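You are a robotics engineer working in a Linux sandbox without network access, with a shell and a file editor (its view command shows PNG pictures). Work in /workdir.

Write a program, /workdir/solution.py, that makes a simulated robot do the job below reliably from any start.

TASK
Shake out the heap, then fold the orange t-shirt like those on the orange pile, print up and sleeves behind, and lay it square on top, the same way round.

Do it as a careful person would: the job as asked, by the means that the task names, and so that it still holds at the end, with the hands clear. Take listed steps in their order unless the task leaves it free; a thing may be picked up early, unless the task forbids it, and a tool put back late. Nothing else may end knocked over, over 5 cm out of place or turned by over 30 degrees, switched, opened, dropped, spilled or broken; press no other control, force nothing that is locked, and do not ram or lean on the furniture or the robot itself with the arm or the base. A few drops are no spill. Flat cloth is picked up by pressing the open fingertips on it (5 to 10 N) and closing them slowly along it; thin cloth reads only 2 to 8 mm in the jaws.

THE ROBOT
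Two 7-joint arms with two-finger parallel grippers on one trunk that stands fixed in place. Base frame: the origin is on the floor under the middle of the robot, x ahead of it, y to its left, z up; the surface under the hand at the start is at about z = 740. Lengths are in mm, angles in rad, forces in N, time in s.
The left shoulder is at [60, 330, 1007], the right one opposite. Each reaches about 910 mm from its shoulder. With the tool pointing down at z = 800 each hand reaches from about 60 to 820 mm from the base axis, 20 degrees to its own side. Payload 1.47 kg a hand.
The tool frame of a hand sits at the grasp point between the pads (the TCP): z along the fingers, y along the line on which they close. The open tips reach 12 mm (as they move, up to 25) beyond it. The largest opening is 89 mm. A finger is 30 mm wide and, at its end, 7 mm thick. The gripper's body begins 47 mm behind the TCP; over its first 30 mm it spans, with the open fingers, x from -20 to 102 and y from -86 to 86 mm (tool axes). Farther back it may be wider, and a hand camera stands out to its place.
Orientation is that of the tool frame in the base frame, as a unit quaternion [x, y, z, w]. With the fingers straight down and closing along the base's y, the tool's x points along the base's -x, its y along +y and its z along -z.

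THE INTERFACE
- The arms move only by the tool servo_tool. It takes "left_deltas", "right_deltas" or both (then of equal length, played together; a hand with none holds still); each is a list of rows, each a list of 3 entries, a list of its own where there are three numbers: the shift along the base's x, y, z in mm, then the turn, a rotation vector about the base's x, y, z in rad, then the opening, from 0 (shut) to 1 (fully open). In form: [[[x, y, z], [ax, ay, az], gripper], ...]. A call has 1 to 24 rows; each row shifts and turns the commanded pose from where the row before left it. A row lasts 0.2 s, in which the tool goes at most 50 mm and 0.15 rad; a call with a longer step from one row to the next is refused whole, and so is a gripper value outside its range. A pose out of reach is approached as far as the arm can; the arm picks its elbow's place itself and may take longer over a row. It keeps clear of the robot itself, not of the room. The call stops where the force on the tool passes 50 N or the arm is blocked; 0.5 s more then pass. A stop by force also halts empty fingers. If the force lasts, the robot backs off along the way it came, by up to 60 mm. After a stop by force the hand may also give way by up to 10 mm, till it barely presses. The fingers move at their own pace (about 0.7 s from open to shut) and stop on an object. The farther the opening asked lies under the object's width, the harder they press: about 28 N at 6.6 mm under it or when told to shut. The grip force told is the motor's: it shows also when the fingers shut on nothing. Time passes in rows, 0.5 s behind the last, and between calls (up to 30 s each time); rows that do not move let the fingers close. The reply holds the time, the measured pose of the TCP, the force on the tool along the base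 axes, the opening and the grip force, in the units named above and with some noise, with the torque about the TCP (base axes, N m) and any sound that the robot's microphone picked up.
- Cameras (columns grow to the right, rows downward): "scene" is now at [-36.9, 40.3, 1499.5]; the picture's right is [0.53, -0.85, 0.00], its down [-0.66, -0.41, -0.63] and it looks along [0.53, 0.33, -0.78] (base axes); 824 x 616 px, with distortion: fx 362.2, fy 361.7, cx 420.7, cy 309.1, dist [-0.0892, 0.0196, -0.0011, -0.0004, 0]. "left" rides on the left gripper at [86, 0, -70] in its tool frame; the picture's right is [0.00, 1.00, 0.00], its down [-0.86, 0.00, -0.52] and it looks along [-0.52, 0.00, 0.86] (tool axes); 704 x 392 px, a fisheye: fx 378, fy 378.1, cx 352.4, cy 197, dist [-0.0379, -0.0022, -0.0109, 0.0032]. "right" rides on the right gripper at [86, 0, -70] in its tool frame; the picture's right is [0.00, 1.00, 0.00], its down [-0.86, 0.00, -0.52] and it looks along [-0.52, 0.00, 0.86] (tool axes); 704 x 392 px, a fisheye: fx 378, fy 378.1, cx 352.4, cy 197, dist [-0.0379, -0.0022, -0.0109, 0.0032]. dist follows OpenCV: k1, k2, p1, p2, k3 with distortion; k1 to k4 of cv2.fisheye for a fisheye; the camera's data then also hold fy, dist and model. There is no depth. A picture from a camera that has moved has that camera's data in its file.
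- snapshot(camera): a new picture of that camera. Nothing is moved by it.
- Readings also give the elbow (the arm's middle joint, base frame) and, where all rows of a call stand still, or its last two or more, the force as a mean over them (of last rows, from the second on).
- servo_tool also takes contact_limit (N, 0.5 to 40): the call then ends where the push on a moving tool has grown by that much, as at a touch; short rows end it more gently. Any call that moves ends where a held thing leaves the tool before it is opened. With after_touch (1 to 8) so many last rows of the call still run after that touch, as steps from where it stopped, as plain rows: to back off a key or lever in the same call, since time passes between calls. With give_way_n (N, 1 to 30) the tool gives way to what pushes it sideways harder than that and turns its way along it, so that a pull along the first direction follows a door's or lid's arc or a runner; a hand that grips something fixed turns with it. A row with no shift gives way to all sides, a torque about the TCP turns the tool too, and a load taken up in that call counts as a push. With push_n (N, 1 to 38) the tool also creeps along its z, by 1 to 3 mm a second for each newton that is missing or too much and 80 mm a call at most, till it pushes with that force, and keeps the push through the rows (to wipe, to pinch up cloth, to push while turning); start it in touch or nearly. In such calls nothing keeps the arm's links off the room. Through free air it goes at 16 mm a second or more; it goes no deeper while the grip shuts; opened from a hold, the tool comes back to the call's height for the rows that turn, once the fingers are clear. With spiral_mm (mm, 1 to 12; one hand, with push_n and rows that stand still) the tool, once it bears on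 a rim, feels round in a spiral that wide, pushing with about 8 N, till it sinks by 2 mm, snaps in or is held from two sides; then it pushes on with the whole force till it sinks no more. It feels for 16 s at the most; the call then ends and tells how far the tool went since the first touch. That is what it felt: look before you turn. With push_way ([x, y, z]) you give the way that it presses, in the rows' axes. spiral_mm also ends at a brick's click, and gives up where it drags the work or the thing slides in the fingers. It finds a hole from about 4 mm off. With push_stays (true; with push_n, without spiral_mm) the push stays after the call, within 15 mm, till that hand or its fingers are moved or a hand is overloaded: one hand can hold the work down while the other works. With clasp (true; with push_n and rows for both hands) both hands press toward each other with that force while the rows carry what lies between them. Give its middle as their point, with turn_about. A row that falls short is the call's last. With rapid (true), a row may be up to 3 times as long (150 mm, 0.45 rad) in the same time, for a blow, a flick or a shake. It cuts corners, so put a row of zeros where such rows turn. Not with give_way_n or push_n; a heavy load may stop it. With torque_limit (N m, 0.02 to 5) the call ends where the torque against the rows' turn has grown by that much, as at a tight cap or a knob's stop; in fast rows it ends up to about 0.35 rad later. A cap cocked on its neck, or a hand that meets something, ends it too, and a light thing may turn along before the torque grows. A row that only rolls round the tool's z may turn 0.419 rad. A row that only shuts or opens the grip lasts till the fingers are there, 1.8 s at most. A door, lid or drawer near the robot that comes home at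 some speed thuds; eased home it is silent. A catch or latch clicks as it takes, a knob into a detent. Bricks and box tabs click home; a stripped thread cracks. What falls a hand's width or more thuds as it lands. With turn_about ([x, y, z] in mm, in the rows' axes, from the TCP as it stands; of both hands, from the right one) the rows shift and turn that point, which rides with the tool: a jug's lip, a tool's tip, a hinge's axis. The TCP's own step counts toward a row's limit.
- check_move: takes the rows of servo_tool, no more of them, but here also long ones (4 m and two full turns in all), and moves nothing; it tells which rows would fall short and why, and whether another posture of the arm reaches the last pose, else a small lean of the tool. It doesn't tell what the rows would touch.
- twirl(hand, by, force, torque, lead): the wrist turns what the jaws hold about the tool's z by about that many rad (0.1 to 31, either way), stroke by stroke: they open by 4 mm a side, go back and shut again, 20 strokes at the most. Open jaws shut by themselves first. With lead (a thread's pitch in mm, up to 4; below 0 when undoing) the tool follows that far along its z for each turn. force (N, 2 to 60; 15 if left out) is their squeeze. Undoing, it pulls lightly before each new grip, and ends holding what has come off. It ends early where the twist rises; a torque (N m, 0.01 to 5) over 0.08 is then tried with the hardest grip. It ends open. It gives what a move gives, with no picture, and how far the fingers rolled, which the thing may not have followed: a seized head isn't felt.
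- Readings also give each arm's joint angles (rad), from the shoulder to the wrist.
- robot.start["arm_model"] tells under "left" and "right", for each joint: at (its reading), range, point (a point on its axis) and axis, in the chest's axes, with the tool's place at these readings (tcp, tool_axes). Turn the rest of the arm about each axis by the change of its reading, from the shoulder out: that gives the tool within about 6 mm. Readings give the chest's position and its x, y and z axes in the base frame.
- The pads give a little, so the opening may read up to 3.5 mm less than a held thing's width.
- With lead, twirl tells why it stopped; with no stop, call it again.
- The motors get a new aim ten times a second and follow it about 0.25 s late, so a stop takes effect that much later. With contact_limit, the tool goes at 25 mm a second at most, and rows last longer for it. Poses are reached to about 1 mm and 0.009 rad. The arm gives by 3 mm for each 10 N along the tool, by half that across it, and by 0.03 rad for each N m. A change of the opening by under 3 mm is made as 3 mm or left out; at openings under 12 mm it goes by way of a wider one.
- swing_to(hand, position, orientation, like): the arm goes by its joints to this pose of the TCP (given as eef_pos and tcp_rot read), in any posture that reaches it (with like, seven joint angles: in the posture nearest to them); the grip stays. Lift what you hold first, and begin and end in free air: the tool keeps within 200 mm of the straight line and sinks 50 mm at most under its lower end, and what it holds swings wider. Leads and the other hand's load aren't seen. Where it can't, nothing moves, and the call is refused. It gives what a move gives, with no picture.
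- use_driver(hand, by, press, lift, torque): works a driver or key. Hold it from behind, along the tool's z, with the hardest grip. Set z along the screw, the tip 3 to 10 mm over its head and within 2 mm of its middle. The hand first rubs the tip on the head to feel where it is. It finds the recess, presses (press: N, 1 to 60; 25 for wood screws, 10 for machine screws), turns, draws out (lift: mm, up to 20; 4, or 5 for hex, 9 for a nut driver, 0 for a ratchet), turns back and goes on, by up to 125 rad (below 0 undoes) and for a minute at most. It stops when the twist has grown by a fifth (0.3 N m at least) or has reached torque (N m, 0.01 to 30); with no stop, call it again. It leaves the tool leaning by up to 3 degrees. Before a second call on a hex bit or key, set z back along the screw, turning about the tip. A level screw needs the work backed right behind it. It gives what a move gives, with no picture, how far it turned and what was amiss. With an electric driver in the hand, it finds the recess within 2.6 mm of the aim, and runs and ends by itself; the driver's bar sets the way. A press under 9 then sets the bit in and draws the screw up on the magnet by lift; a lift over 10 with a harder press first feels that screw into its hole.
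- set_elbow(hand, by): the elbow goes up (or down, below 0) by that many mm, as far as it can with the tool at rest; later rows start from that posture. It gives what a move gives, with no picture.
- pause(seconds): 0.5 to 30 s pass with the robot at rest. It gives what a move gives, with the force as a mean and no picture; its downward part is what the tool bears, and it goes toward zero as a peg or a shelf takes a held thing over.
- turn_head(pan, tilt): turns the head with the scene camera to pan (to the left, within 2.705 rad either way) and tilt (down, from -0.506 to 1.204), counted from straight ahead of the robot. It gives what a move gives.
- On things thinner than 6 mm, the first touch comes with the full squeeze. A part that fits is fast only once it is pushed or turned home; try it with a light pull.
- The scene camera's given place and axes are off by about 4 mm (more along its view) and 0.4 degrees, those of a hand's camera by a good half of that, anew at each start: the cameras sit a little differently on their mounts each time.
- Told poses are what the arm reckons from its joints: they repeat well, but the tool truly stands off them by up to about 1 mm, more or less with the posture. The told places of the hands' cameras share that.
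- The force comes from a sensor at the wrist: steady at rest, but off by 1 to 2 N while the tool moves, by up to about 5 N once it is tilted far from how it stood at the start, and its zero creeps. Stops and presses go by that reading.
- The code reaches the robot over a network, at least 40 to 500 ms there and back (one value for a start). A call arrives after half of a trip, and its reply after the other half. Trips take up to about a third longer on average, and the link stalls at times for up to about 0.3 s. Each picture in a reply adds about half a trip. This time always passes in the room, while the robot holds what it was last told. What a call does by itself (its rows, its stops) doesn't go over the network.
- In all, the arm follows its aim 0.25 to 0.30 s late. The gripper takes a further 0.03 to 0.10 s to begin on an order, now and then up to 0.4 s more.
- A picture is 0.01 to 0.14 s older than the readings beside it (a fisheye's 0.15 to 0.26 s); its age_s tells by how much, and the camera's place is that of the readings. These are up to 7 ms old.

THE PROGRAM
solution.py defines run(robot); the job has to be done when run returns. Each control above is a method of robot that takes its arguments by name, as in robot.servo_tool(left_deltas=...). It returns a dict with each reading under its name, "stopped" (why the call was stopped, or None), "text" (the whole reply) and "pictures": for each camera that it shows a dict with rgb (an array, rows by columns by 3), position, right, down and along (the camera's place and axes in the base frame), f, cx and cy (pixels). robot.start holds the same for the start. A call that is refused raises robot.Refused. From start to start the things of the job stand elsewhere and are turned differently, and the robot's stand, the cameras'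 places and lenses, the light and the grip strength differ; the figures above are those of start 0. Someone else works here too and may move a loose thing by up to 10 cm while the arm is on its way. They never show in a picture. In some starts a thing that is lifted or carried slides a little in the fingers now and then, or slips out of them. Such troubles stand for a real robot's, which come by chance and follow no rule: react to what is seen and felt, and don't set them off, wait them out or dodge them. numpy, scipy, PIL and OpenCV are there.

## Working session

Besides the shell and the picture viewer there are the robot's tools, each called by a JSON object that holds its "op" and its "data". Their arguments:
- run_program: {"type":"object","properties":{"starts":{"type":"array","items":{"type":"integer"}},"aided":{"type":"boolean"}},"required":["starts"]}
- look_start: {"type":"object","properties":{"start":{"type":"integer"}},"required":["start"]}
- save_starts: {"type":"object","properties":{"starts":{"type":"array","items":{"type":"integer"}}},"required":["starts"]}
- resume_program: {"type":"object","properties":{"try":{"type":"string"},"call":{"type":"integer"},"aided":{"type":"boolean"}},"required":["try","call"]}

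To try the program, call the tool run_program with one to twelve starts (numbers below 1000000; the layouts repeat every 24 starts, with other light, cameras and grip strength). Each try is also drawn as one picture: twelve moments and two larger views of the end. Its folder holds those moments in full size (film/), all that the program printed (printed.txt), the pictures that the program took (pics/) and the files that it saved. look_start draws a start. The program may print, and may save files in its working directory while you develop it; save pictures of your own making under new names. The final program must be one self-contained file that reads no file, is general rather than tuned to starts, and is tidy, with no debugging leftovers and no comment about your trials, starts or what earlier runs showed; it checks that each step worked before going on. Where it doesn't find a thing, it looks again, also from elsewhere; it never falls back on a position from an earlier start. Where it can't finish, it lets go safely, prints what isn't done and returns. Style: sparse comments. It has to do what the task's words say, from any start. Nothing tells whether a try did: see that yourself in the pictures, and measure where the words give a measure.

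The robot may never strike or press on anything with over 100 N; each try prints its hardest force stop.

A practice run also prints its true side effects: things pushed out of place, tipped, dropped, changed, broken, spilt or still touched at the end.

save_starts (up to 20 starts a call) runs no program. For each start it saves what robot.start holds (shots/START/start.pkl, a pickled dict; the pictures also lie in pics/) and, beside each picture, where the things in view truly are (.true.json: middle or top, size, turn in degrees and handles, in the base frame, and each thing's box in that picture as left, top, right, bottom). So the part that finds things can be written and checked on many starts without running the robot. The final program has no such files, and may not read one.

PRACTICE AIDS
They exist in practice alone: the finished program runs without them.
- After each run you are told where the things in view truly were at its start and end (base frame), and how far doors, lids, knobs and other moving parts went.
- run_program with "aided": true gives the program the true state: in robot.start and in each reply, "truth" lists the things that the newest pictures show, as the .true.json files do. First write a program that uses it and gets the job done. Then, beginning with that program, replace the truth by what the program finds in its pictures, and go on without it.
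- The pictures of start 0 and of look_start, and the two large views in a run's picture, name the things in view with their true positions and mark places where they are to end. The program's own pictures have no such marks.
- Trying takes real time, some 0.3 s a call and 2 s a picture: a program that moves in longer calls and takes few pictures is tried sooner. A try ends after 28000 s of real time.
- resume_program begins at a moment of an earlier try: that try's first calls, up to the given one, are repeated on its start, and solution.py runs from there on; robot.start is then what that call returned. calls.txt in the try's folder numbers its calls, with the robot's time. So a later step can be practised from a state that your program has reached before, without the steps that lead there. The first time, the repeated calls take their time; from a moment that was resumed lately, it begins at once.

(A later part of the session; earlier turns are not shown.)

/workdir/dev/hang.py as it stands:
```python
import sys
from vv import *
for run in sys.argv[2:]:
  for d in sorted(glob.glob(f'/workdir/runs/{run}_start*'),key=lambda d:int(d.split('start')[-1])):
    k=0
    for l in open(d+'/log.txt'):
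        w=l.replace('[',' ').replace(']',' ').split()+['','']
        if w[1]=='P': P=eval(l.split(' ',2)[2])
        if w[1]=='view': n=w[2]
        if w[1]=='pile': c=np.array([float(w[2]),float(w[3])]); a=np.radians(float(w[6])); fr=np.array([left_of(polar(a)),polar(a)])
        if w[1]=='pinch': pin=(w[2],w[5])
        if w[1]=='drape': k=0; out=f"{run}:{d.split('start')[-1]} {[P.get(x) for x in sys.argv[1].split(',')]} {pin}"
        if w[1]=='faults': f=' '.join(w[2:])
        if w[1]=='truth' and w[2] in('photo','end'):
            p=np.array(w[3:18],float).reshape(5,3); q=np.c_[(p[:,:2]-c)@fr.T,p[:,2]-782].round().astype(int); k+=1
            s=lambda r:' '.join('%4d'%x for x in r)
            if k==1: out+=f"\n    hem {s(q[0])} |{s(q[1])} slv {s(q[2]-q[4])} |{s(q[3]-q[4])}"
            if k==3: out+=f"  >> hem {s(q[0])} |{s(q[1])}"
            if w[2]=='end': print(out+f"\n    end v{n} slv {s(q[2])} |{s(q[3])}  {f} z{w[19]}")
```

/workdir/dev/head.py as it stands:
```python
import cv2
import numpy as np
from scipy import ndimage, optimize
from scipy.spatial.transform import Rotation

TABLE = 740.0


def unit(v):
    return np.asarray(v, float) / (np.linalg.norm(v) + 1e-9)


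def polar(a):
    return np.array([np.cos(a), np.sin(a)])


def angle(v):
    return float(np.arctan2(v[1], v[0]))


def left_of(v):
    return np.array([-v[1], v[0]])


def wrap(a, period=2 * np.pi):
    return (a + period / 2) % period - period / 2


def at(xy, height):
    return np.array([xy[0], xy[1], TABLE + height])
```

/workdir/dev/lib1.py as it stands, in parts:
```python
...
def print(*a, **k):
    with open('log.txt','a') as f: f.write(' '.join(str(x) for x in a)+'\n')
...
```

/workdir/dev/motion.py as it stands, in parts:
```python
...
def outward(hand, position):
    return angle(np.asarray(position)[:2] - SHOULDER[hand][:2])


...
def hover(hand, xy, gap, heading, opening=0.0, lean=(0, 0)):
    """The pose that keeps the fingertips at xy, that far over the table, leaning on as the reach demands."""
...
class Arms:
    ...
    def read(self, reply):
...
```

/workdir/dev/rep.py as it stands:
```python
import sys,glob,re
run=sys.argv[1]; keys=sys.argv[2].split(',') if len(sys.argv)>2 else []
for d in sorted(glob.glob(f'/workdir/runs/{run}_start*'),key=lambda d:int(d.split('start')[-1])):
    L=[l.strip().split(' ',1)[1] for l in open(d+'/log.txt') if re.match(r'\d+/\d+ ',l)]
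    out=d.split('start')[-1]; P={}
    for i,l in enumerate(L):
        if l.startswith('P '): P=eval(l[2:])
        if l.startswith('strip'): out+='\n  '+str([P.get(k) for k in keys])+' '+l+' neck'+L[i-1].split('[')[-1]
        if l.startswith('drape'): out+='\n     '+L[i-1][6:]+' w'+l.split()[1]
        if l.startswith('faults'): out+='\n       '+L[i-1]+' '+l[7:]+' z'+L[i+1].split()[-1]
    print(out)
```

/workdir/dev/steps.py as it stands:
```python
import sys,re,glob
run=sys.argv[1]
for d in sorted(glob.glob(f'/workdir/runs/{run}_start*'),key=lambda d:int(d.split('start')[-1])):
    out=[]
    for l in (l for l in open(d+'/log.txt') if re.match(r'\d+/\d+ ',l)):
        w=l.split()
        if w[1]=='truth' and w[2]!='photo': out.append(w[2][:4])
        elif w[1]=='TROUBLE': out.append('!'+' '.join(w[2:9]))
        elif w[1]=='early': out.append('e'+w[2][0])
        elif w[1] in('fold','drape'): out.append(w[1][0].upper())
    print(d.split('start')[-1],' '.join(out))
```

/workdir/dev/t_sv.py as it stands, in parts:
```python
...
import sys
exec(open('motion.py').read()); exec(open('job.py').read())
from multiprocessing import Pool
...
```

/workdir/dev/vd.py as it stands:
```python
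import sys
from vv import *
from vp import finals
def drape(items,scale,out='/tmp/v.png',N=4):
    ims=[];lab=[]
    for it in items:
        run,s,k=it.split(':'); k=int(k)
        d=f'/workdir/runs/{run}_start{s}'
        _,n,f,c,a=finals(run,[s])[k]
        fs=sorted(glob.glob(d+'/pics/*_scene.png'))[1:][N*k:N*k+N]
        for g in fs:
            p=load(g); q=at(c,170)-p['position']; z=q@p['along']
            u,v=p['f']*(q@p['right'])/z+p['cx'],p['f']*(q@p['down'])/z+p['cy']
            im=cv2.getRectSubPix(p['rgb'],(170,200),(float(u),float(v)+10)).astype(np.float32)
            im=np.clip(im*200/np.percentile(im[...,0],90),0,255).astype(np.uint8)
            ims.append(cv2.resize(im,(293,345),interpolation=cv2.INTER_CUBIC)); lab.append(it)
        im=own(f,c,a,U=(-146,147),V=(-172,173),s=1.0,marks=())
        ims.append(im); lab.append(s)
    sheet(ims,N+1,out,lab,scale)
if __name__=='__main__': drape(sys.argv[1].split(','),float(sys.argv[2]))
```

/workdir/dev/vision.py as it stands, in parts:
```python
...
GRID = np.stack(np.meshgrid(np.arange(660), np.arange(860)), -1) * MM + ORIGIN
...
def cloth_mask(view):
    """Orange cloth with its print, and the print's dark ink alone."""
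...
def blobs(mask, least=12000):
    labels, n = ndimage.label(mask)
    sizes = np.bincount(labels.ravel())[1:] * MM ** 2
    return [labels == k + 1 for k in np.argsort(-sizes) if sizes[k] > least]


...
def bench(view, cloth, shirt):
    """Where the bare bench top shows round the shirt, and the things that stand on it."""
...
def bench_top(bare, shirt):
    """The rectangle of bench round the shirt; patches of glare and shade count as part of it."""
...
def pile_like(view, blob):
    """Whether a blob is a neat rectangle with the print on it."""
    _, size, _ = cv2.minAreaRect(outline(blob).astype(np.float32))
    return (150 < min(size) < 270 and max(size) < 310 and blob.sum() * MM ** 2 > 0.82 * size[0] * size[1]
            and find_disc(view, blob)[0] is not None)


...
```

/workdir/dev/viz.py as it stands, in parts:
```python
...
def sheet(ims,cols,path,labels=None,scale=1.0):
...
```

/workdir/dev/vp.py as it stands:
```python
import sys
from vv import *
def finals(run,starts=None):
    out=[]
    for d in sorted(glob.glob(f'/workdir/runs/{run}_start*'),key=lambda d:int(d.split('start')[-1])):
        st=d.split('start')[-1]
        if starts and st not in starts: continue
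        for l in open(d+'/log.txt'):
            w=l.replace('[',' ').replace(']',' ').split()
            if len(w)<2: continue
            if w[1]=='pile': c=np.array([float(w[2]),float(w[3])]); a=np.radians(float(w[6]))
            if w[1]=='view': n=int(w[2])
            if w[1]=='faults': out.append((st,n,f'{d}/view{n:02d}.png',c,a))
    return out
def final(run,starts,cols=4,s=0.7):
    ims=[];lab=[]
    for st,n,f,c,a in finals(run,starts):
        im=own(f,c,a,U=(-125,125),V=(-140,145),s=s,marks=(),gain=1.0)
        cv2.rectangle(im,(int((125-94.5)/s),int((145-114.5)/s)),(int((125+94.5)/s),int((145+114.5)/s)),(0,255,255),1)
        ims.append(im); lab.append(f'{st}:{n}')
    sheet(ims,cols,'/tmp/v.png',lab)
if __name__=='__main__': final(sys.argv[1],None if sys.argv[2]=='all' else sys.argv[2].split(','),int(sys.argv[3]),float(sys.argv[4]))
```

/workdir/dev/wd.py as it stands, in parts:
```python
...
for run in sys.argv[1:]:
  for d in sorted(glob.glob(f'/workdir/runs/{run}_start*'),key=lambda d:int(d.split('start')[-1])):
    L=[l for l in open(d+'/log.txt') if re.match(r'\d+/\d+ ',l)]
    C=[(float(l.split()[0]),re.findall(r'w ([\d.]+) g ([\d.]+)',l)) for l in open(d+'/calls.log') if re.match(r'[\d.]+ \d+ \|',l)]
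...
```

```bash
cd /workdir/dev; python3 steps.py 019; python3 rep.py 019 low,back,mid | cut -c1-200; python3 hang.py low,back 019; python3 vp.py 019 all 6 0.9
```

```text
120 shak hung diag hung diag shou F F F F D end pres
122 shak hung diag shou F F F F D end pres
124 shak hung diag shou F F F F D end pres
126 shak hung !the cloth is out of reach lost hung diag hung diag hung diag
127 shak hung diag shou F F F F D end pres
128 shak hung diag shou F F F F D end pres
129 shak hung diag shou F F F F D end pres
131 shak hung diag shou F F F F D end pres
132 shak hung diag hung diag shou F F F F D end pres
133 shak hung diag shou F F F F D end pres
139 shak hung diag shou F F F F D end pres
140 shak hung diag hung diag shou F F F F D end pres
120
  [180, -10, (75, 125)] strip 73.2 [2.94 -1.58] neck-6.59  1.81]
     [[7.3 11.8 3.7] [7.5 14.8 4.4]] w140
       view 13 [-98.4 88.9 -116 125] 0.99 28.5 0.898 0.0382 z817
       view 14 [-99.2 90.9 -116 125] 2.18 29.4 0.93 0.032 z811
122
  [150, -22, (75, 125)] strip 69.2 [4.61 0.846] neck-3.45  8.81]
     [[6.3 18.5 4.1] [6.7 15 3.95]] w134
       view 11 [-127 91.3 -112 124] -3.24 25.6 0.91 0.0754 z825
       view 12 [-127 92.5 -114 122] -1.95 27.3 0.952 0.0728 z815
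124
  [180, -22, None] strip 72.8 [8.06 -1.25] neck-10.56   6.45]
     [[6.8 11.7 3.9] [6.5 13.6 4.2]] w142
       view 11 [-100 82.5 -122 115] -11.2 15.8 0.966 0.0529 z817
       view 12 [-102 82.5 -122 113] -10.4 16.7 0.962 0.0429 z813
126
127
  [165, -10, None] strip 66.7 [3.8 2.88] neck-1.78  4.42]
     [[6.8 16.3 4.3] [5.9 11.1 4.22]] w141
       view 11 [-116 108 -111 126] 7.36 35 0.936 0.0272 z809
       view 12 [-115 107 -111 126] 6.75 35.6 0.944 0.0281 z807
128
  [165, -22, None] strip 80.1 [7.1 0.8] neck-8.69 11.83]
     [[6.9 13.3 4.5]] w137
       view 11 [-92.8 97.5 -112 118] 3.33 21.8 0.927 0.0352 z816
       view 12 [-93.4 97 -112 118] 1.92 21.8 0.95 0.0276 z812
129
  [165, -22, (75, 125)] strip 76.3 [-3.98 5.5] neck-1.68 11.85]
     [[5.9 11.4 4] [5.9 12.3 4.5]] w138
       view 11 [-93.2 92.6 -110 107] 3.85 10.5 0.956 0.0371 z815
       view 12 [-94.7 92.9 -110 105] 4.5 11.5 0.995 0.036 z814
131
  [165, -10, (75, 125)] strip 69.7 [1.41 6.23] neck-2.58 10.03]
     [[7.2 10.7 3.8] [6.1 16.9 4.2]] w137
       view 11 [-102 92.3 -113 115] 5.23 17.7 0.947 0.0413 z819
       view 12 [-102 92.4 -112 115] 4.93 18.6 0.946 0.0331 z814
132
  [150, -10, (75, 125)] strip 73.6 [7.96 -4.14] neck-8.03  3.01]
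     [[6.5 7 4.2] [6.8 13.7 4.8]] w139
       view 13 [-98.7 103 -113 121] -2.98 23.7 0.937 0.0365 z825
       view 14 [-98.6 104 -113 121] -1.76 24.5 0.948 0.0288 z815
133
  [180, -22, (75, 125)] strip 73.6 [3.04 -2.53] neck-11.86  10.17]
     [[6.3 14.6 4.1]] w130
       view 11 [-101 80.2 -111 123] -9.76 23 0.974 0.0257 z813
       view 12 [-102 79.9 -111 123] -10.4 25.5 0.974 0.0275 z812
139
  [150, -22, None] strip 70.9 [-4.88 -2.15] neck-9.8   5.66]
     [[6.5 16.7 4.8] [5.3 25.9 4.29]] w135
       view 11 [-117 83.2 -114 111] 0.818 21.9 0.941 0.0356 z815
       view 12 [-116 85.4 -115 121] 1.01 23 0.937 0.0337 z812
140
  [150, -10, None] strip 64 [7.67 0.487] neck-0.03 10.67]
     [[7.2 11.6 4.2]] w135
       view 13 [-110 97.7 -112 109] 11.9 15.3 0.881 0.0737 z825
       view 14 [-110 98.6 -112 108] 10.9 14.9 0.901 0.0514 z820
019:120 [180, -10] ('7.3', '7.5')
    hem    9   83   44 | -58  113   41 slv   13   64  -40 | -30   40   -9  >> hem   14   47   13 | -70   43   23
    end v13 slv    3   30    6 | -39   51   10  -98.4 88.9 -116 125 0.99 28.5 0.898 0.0382   z817
019:122 [150, -22] ('6.3', '6.7')
    hem    3   88   35 | -83   98   35 slv   16   77  -51 | -25   42  -16  >> hem   12   59   20 |-139   26  -40
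    end v11 slv    4   24    7 | -27   47   16  -127 91.3 -112 124 -3.24 25.6 0.91 0.0754   z825
019:124 [180, -22] ('6.8', '6.5')
    hem   17  109   40 | -39   93   34 slv   16   67  -35 | -31   33  -17  >> hem   22   58   14 | -53   62   12
    end v11 slv    7   31    4 | -40   38   13  -100 82.5 -122 115 -11.2 15.8 0.966 0.0529   z817
019:127 [165, -10] ('6.8', '5.9')
    hem   29   86   42 | -90  110   37 slv   10   73  -33 | -33   51  -11  >> hem   39   52   20 |-119   42  -40
    end v11 slv   -2   15    4 | -39   48   10  -116 108 -111 126 7.36 35 0.936 0.0272   z809
019:128 [165, -22] ('6.9', '')
    hem   16   82   43 | -55  128   27 slv   39   64  -41 | -22   40  -12  >> hem   15   52   14 | -33   76   18
    end v11 slv   19   20   10 | -33   48   14  -92.8 97.5 -112 118 3.33 21.8 0.927 0.0352   z816
019:129 [165, -22] ('5.9', '5.9')
    hem    3   84   33 | -25   96   31 slv   22   59  -44 | -35   37  -24  >> hem   10   73   11 | -35   74   15
    end v11 slv   10   25    8 | -42   46   13  -93.2 92.6 -110 107 3.85 10.5 0.956 0.0371   z815
019:131 [165, -10] ('7.2', '6.1')
    hem   -7   78   39 | -54  112   32 slv   21   69  -39 | -30   43  -19  >> hem   -1   54   13 | -76   63   12
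    end v11 slv   29   32   10 | -29   44   10  -102 92.3 -113 115 5.23 17.7 0.947 0.0413   z819
019:132 [150, -10] ('6.5', '6.8')
    hem   -6   87   35 | -47   99   40 slv   29   56  -44 | -19   37  -21  >> hem   -9   55   14 | -43   63   10
    end v13 slv   15   23    9 | -28   50   13  -98.7 103 -113 121 -2.98 23.7 0.937 0.0365   z825
019:133 [180, -22] ('6.3', '')
    hem    6   90   36 | -39   94   34 slv   28   62  -31 | -52   38  -17  >> hem    9   62   15 | -55   61   22
    end v11 slv   24   41    9 | -57   39   15  -101 80.2 -111 123 -9.76 23 0.974 0.0257   z813
019:139 [150, -22] ('6.5', '5.3')
    hem   16  118   43 |-113   95   27 slv   22   78  -60 | -28   48  -21  >> hem   19   58   17 |-122   36  -41
    end v11 slv    5  -23   11 | -43   29   11  -117 83.2 -114 111 0.818 21.9 0.941 0.0356   z815
019:140 [150, -10] ('7.2', '')
    hem   13   70   42 | -53  132   30 slv   14   59  -36 | -11   37  -21  >> hem   21   43   16 | -30   70   21
    end v13 slv    3    0   11 | -10   24   16  -110 97.7 -112 109 11.9 15.3 0.881 0.0737   z825
```

View /tmp/v.png

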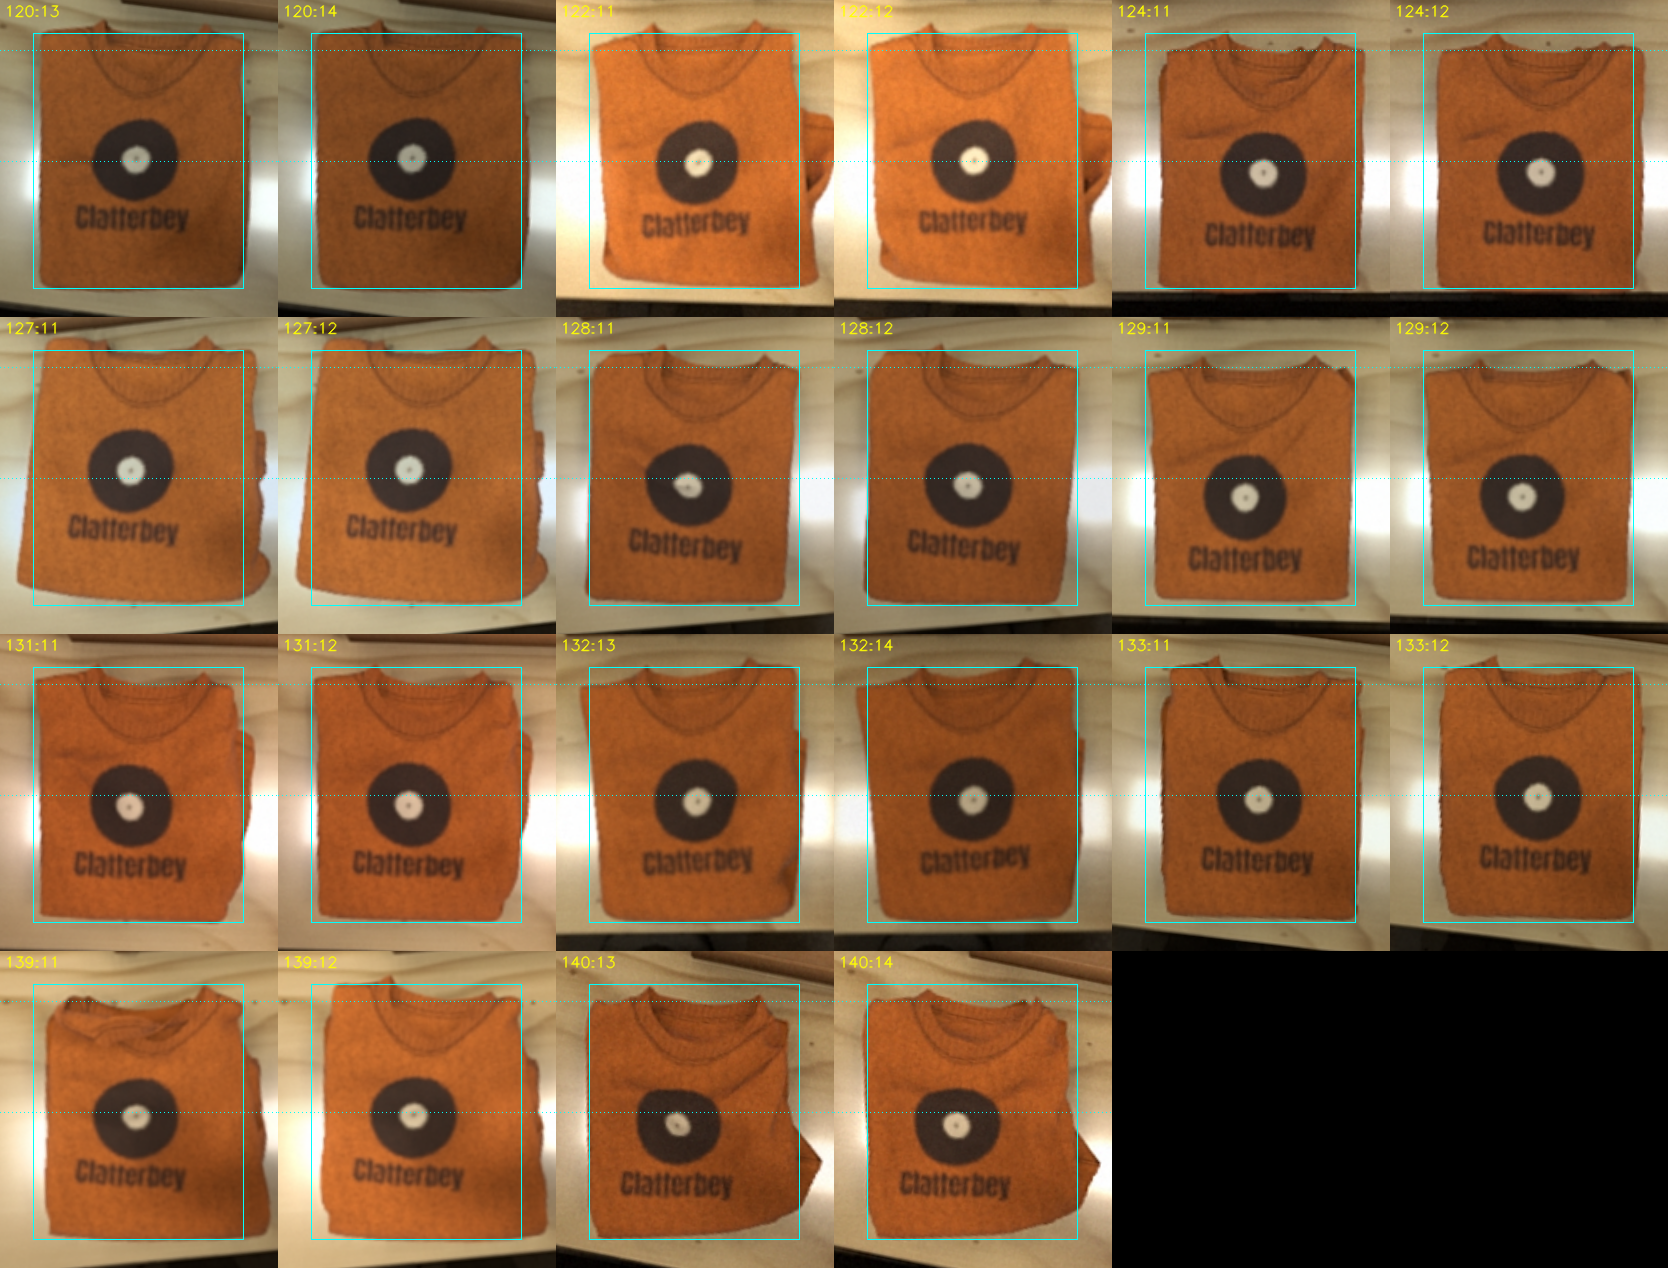

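```bash
cd /workdir/dev; cat > ln.py <<'E'
import sys,glob,re,numpy as np
exec(open('head.py').read()+open('motion.py').read())
np.set_printoptions(precision=2,suppress=True,linewidth=200)
def facing_out(hand, xy, way):
    S=dict(left=1,right=-1)
    return outward(hand, xy) + np.clip(angle(way) + S[hand] * 1.45 - outward(hand, xy), -2.75, 2.75)
for run in sys.argv[1:]:
  for d in sorted(glob.glob(f'/workdir/runs/{run}_start*'),key=lambda d:int(d.split('start')[-1])):
    for l in open(d+'/log.txt'):
        w=l.replace('[',' ').replace(']',' ').split()+['','']
        if w[1]=='edges': top=np.array([float(w[3]),float(w[4])])
        if w[1]=='flat': down=polar(float(w[-3]))
        if w[1]=='pile': c=np.array([float(w[2]),float(w[3])]); a=np.radians(float(w[6])); way=polar(a); fr=np.array([left_of(way),way])
        if w[1]=='drape':
            k=0; mid=top+52*down; out=''
            for xy,ww,gap in ((mid+15*down,down,50),(mid+130*down,down,220),(mid+240*down,down,455),(c+53*way,way,455),(c-112*way,way,317)):
                p=hover('right',xy-78*left_of(ww),gap,0,lean=0.22*left_of(ww)); out+=f' {p[4:6]}'
        if w[1]=='truth' and w[2]=='photo':
            k+=1
            if k==1:
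                p=np.array(w[3:18],float).reshape(5,3); q=np.c_[(p[:,:2]-c)@fr.T,p[:,2]-782].round().astype(int)
                print(d.split('/')[-1],top.round(),c.round(),out,'hem',q[0],q[1])
E
python3 ln.py 015 016 019; python3 vd.py 019:122:0,019:127:0,019:139:0,019:129:0 1.0
```

```text
015_start24 [258. 426.] [356.  34.]  [0.01 0.22] [0.14 0.46] [0.62 1.06] [-0.03  0.22] [-0.03  0.22] hem [-13  98  52] [-70 126  48]
015_start25 [266. 416.] [354.  17.]  [-0.    0.22] [0.16 0.5 ] [0.67 1.12] [0.02 0.22] [0.02 0.22] hem [-2 84 42] [-25  98  39]
015_start26 [276. 450.] [387.  42.]  [0.05 0.25] [0.18 0.46] [0.61 0.98] [-0.01  0.22] [-0.01  0.22] hem [-6 77 46] [-6 93 33]
015_start27 [359. 315.] [512. -80.]  [0.01 0.22] [0.14 0.37] [0.7  0.88] [0.07 0.25] [-0.    0.22] hem [-2 92 52] [-37 125  32]
015_start28 [263. 395.] [326.   5.]  [-0.    0.22] [0.12 0.43] [0.6  1.02] [-0.    0.22] [-0.    0.22] hem [28 90 34] [-35 113  31]
015_start30 [318. 469.] [445.  60.]  [0.12 0.4 ] [0.29 0.63] [0.78 1.16] [0.06 0.29] [-0.03  0.22] hem [-11  75  42] [-17  95  39]
015_start35 [258. 454.] [354.  52.]  [0.03 0.26] [0.17 0.5 ] [0.64 1.1 ] [-0.    0.22] [-0.    0.22] hem [ 10 105  48] [-67  91  40]
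015_start36 [315. 318.] [430. -87.]  [0.02 0.22] [0.02 0.22] [0.53 0.73] [0.01 0.22] [0.01 0.22] hem [16 86 32] [-47 107  31]
015_start39 [318. 436.] [450.  27.]  [0.06 0.33] [0.27 0.62] [0.76 1.15] [0.02 0.22] [0.02 0.22] hem [ -1 119  42] [-61 115  48]
015_start43 [274. 517.] [394. 117.]  [0.14 0.52] [0.29 0.71] [0.71 1.21] [0.02 0.22] [0.02 0.22] hem [-8 68 40] [-117   81   16]
015_start45 [347. 378.] [484. -34.]  [0.02 0.22] [0.19 0.44] [0.74 0.97] [0.01 0.22] [0.01 0.22] hem [ 3 80 40] [-111  104   45]
015_start46 [278. 467.] [380.  73.]  [0.07 0.33] [0.22 0.57] [0.74 1.19] [-0.01  0.22] [-0.01  0.22] hem [ 0 90 37] [-54 127  36]
016_start48 [253. 434.] [352.  38.]  [0.01 0.22] [0.15 0.47] [0.6  1.03] [-0.03  0.22] [-0.03  0.22] hem [ 40 103  40] [-49 113  35]
016_start48 [263. 440.] [352.  38.]  [0.01 0.26] [0.19 0.57] [0.69 1.2 ] [-0.03  0.22] [-0.03  0.22] hem [-10  78  32] [-47 105  40]
016_start49 [259. 415.] [356.  21.]  [0.02 0.22] [0.12 0.39] [0.55 0.92] [0.02 0.22] [0.02 0.22] hem [ 9 81 40] [ 2 80 31]
016_start50 [279. 453.] [384.  48.]  [0.05 0.21] [0.17 0.42] [0.56 0.88] [-0.01  0.22] [-0.01  0.22] hem [ 4 94 42] [-55 105  26]
016_start52 [263. 394.] [326.   4.]  [-0.01  0.22] [0.12 0.43] [0.6  1.02] [0.   0.22] [0.   0.22] hem [ 33 102  40] [-12 101  33]
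016_start54 [326. 468.] [443.  62.]  [0.12 0.4 ] [0.29 0.62] [0.79 1.15] [0.07 0.29] [-0.03  0.22] hem [  6 109  48] [-71 109  31]
016_start54 [321. 460.] [444.  61.]  [0.1  0.36] [0.27 0.59] [0.79 1.15] [0.06 0.29] [-0.03  0.22] hem [ 31 116  36] [-68 125  28]
016_start55 [275. 453.] [406.  37.]  [0.05 0.25] [0.19 0.5 ] [0.63 1.02] [0.02 0.22] [0.02 0.22] hem [-22  80  46] [-55 109  29]
016_start55 [272. 457.] [406.  38.]  [0.05 0.25] [0.18 0.46] [0.61 0.99] [0.03 0.22] [0.03 0.22] hem [24 69 38] [-72 115  26]
016_start59 [251. 454.] [354.  50.]  [0.03 0.26] [0.17 0.5 ] [0.61 1.07] [-0.    0.22] [-0.    0.22] hem [-1 80 33] [-45 103  21]
016_start59 [251. 454.] [354.  50.]  [0.03 0.26] [0.18 0.54] [0.67 1.17] [-0.    0.22] [-0.    0.22] hem [ 28 105  30] [-77 108  32]
016_start60 [325. 352.] [434. -89.]  [0.02 0.22] [0.12 0.35] [0.6  0.83] [0.   0.22] [0.   0.22] hem [ 27 109  40] [-37 116  32]
016_start60 [324. 369.] [435. -89.]  [0.02 0.22] [0.14 0.38] [0.62 0.87] [0.   0.22] [0.   0.22] hem [ 5 81 38] [-60 112  25]
016_start61 [278. 325.] [393. -73.]  [0.   0.22] [0.03 0.25] [0.48 0.76] [-0.02  0.22] [-0.02  0.22] hem [-5 78 34] [-10 105  32]
016_start61 [280. 332.] [394. -72.]  [0.01 0.22] [0.03 0.25] [0.48 0.76] [-0.02  0.22] [-0.02  0.22] hem [10 86 42] [-58 112  39]
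016_start63 [318. 444.] [448.  26.]  [0.07 0.29] [0.23 0.52] [0.73 1.05] [0.02 0.22] [0.02 0.22] hem [25 87 25] [-43  96  22]
016_start66 [264. 348.] [402. -59.]  [0.01 0.22] [0.03 0.25] [0.47 0.77] [-0.01  0.22] [-0.01  0.22] hem [ 7 88 35] [-33 106  29]
016_start66 [278. 341.] [402. -60.]  [0.01 0.22] [0.03 0.25] [0.5  0.79] [-0.02  0.22] [-0.02  0.22] hem [-4 82 29] [-8 98 27]
016_start67 [279. 517.] [396. 115.]  [0.15 0.52] [0.3  0.71] [0.72 1.21] [0.02 0.22] [0.02 0.22] hem [-8 88 41] [-107  117   40]
016_start67 [278. 521.] [396. 117.]  [0.16 0.56] [0.31 0.75] [0.71 1.21] [0.02 0.22] [0.02 0.22] hem [10 83 30] [-71 103  18]
019_start120 [249. 435.] [352.  38.]  [0.03 0.22] [0.13 0.39] [0.52 0.9 ] [-0.03  0.22] [-0.03  0.22] hem [ 9 83 44] [-58 113  41]
019_start122 [298. 467.] [386.  44.]  [0.08 0.33] [0.24 0.56] [0.74 1.14] [-0.01  0.22] [-0.01  0.22] hem [ 3 88 35] [-83  98  35]
019_start124 [261. 402.] [325.   3.]  [0.01 0.22] [0.11 0.39] [0.54 0.92] [0.   0.22] [0.   0.22] hem [ 17 109  40] [-39  93  34]
019_start127 [277. 453.] [403.  39.]  [0.05 0.25] [0.19 0.5 ] [0.63 1.02] [0.02 0.22] [0.02 0.22] hem [29 86 42] [-90 110  37]
019_start128 [261. 320.] [390. -77.]  [-0.    0.22] [-0.    0.22] [0.44 0.74] [0.02 0.22] [0.02 0.22] hem [16 82 43] [-55 128  27]
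019_start129 [261. 384.] [337. -19.]  [0.   0.22] [0.08 0.36] [0.54 0.91] [-0.01  0.22] [-0.01  0.22] hem [ 3 84 33] [-25  96  31]
019_start131 [252. 447.] [352.  46.]  [0.02 0.22] [0.17 0.5 ] [0.62 1.07] [-0.01  0.22] [-0.01  0.22] hem [-7 78 39] [-54 112  32]
019_start132 [323. 317.] [431. -87.]  [0.02 0.22] [0.04 0.25] [0.55 0.76] [0.   0.22] [0.   0.22] hem [-6 87 35] [-47  99  40]
019_start133 [262. 328.] [394. -74.]  [0.   0.22] [0.   0.22] [0.45 0.74] [-0.03  0.22] [-0.03  0.22] hem [ 6 90 36] [-39  94  34]
019_start139 [277. 504.] [397. 117.]  [0.13 0.48] [0.28 0.68] [0.72 1.2 ] [0.02 0.22] [0.02 0.22] hem [ 16 118  43] [-113   95   27]
019_start140 [258. 435.] [357.  37.]  [0.02 0.22] [0.15 0.46] [0.6  1.03] [-0.04  0.22] [-0.04  0.22] hem [13 70 42] [-53 132  30]
```

View /tmp/v.png

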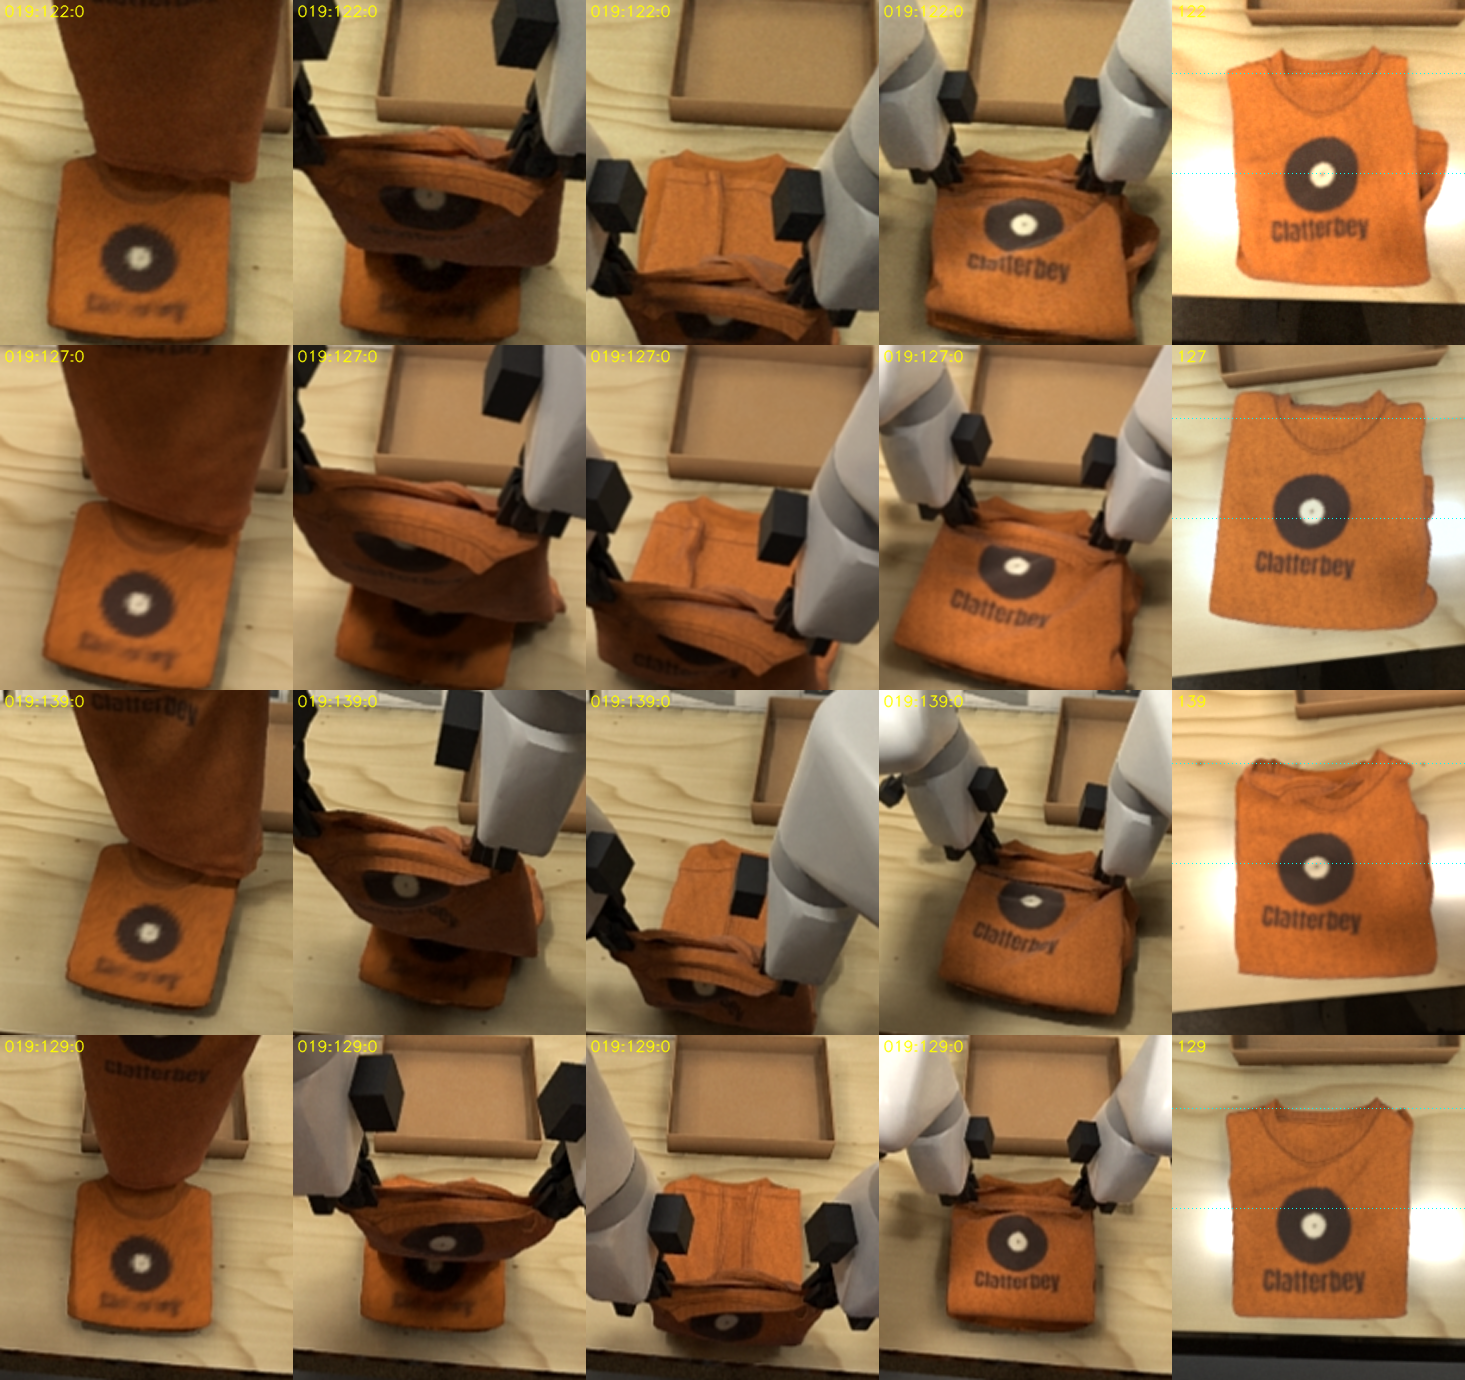

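```bash
cd /workdir/dev; cat > /tmp/l.py <<'E'
exec(open('head.py').read()+open('motion.py').read())
np.set_printoptions(precision=2,suppress=True,linewidth=200)
for top in ([277,510],[320,469],[277,453],[262,330]):
    mid=np.array(top)+[52,0]
    for path in ([(15,0,50),(130,0,220),(240,0,455)],[(10,0,50),(40,0,220),(80,0,385),(80,100,440)],[(10,0,50),(20,30,220),(40,120,395)],[(0,0,50),(-20,50,220),(0,160,400)]):
        print(top,[hover('right',mid+[f,-78-s],g,0,lean=np.array([0,.22]))[4:6].round(2).tolist() for f,s,g in path])
E
python3 /tmp/l.py; grep -n "out of reach" -B8 /workdir/runs/019_start126/log.txt | cut -c1-250; python3 vt.py 019 126 all 5 0.4
```

```text
[277, 510] [[0.14, 0.59], [0.37, 0.93], [0.67, 1.22]]
[277, 510] [[0.14, 0.6], [0.2, 0.7], [0.38, 1.06], [0.28, 0.75]]
[277, 510] [[0.14, 0.6], [0.13, 0.55], [0.16, 0.54]]
[277, 510] [[0.12, 0.56], [0.07, 0.41], [0.08, 0.4]]
[320, 469] [[0.12, 0.47], [0.36, 0.8], [0.73, 1.17]]
[320, 469] [[0.11, 0.48], [0.19, 0.62], [0.38, 0.92], [0.3, 0.69]]
[320, 469] [[0.11, 0.48], [0.12, 0.47], [0.16, 0.5]]
[320, 469] [[0.1, 0.44], [0.05, 0.33], [0.08, 0.36]]
[277, 453] [[0.04, 0.33], [0.24, 0.64], [0.7, 1.19]]
[277, 453] [[0.04, 0.33], [0.11, 0.48], [0.27, 0.76], [0.2, 0.57]]
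[277, 453] [[0.04, 0.33], [0.05, 0.33], [0.09, 0.4]]
[277, 453] [[0.03, 0.29], [0.0, 0.22], [0.02, 0.26]]
[262, 330] [[0.0, 0.22], [0.0, 0.22], [0.47, 0.77]]
[262, 330] [[0.0, 0.22], [0.0, 0.22], [0.1, 0.39], [0.05, 0.29]]
[262, 330] [[0.0, 0.22], [0.0, 0.22], [0.0, 0.22]]
[262, 330] [[0.0, 0.22], [0.0, 0.22], [0.0, 0.22]]
3-8/18 view 2
4-8/18 survey 294 830 274 846
5-28/212 view 3
6-28/212 truth shaken [[515 633 746] [483 735 748] [425 647 741] [442 556 742]] [393 627 746] 0.26 790
7-33/224 contact [[[ 0.  -0.2 -0.2] [0.03 0.   0.01] 6.8]]
8-35/244 pinch [[3.1 8.4 3.1]]
9-49/374 view 4
10-49/374 truth hung [[392 504 748] [523 354 742] [421 373 741] [505 793 755]] [453 577 744] 0.4 789
11:49/374 TROUBLE the cloth is out of reach
```

View /tmp/v.png

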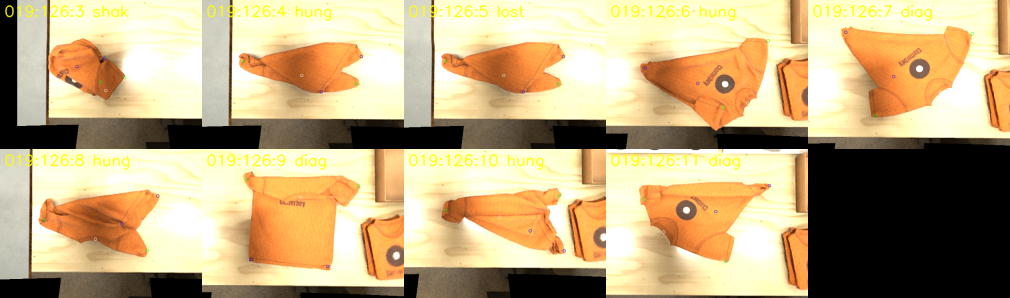

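```bash
cd /workdir/dev; head -5 /workdir/runs/019_start126/log.txt | cut -c1-100; cat t_sv.py; cat > /tmp/s.py <<'E'
import sys
sys.path.insert(0,'/workdir/dev')
from vv import *
ims=[]
for n in (1,2,3):
    view=cv2.imread(f'/workdir/runs/019_start126/view{n:02d}.png')[...,::-1].astype(np.float32)
    cloth,ink=cloth_mask(view); found=blobs(cloth)
    piles=[b for b in found if pile_like(view,b)]; heaps=[b for b in found if not any(b is p for p in piles)]
    print(len(piles),len(heaps))
    bare,things=bench(view,cloth,heaps[0]); top=bench_top(bare,heaps[0])
    print(GRID[top].min(0),GRID[top].max(0))
    m=np.dstack([things*255,bare*160,top*200]).astype(np.uint8)
    for im in (view.clip(0,255).astype(np.uint8),m): ims.append(np.ascontiguousarray(im.transpose(1,0,2)[::-1,::-1]))
sheet(ims,2,'/tmp/v.png',['']*6,0.6)
E
python3 /tmp/s.py
```

```text
0/0 P {'hold': 130, 'crease': 84, 'hem': 87, 'hemv': 355, 'tipv': 102, 'bite': 0.34, 'origin': 122, 
5/11 view 1
8/18 view 2
8/18 survey 294 830 274 846
28/212 view 3
from vv import *
import sys
exec(open('motion.py').read()); exec(open('job.py').read())
from multiprocessing import Pool
def one(d):
    if not os.path.exists(d+'/view01.png'): return ''
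    v=np.array(Image.open(d+'/view01.png')).astype(np.float32)
    g=globals(); g['top_view']=lambda *a:v; out=[]; g['note']=lambda *a:out.append(np.round(a[1:]))
    j=Job.__new__(Job); j.centre=np.zeros(2); j.look=lambda *a:0
    try: j.survey()
    except Trouble as t: out.append(t)
    old=[l.split(' ',2)[2].strip() for l in open(d+'/log.txt') if ' survey ' in l]
    return f"{int(d.split('start')[-1])%24:2d} {d.split('/')[-1]} {out} {old}"
with Pool(8) as p: print('\n'.join(sorted(p.map(one,glob.glob('/workdir/runs/01[3-7]_start*')))))
1 2
[295.5 136.5] [804.  844.5]
1 1
[294. 195.] [829.5 846. ]
1 1
[289.5 -93. ] [822. 846.]
```

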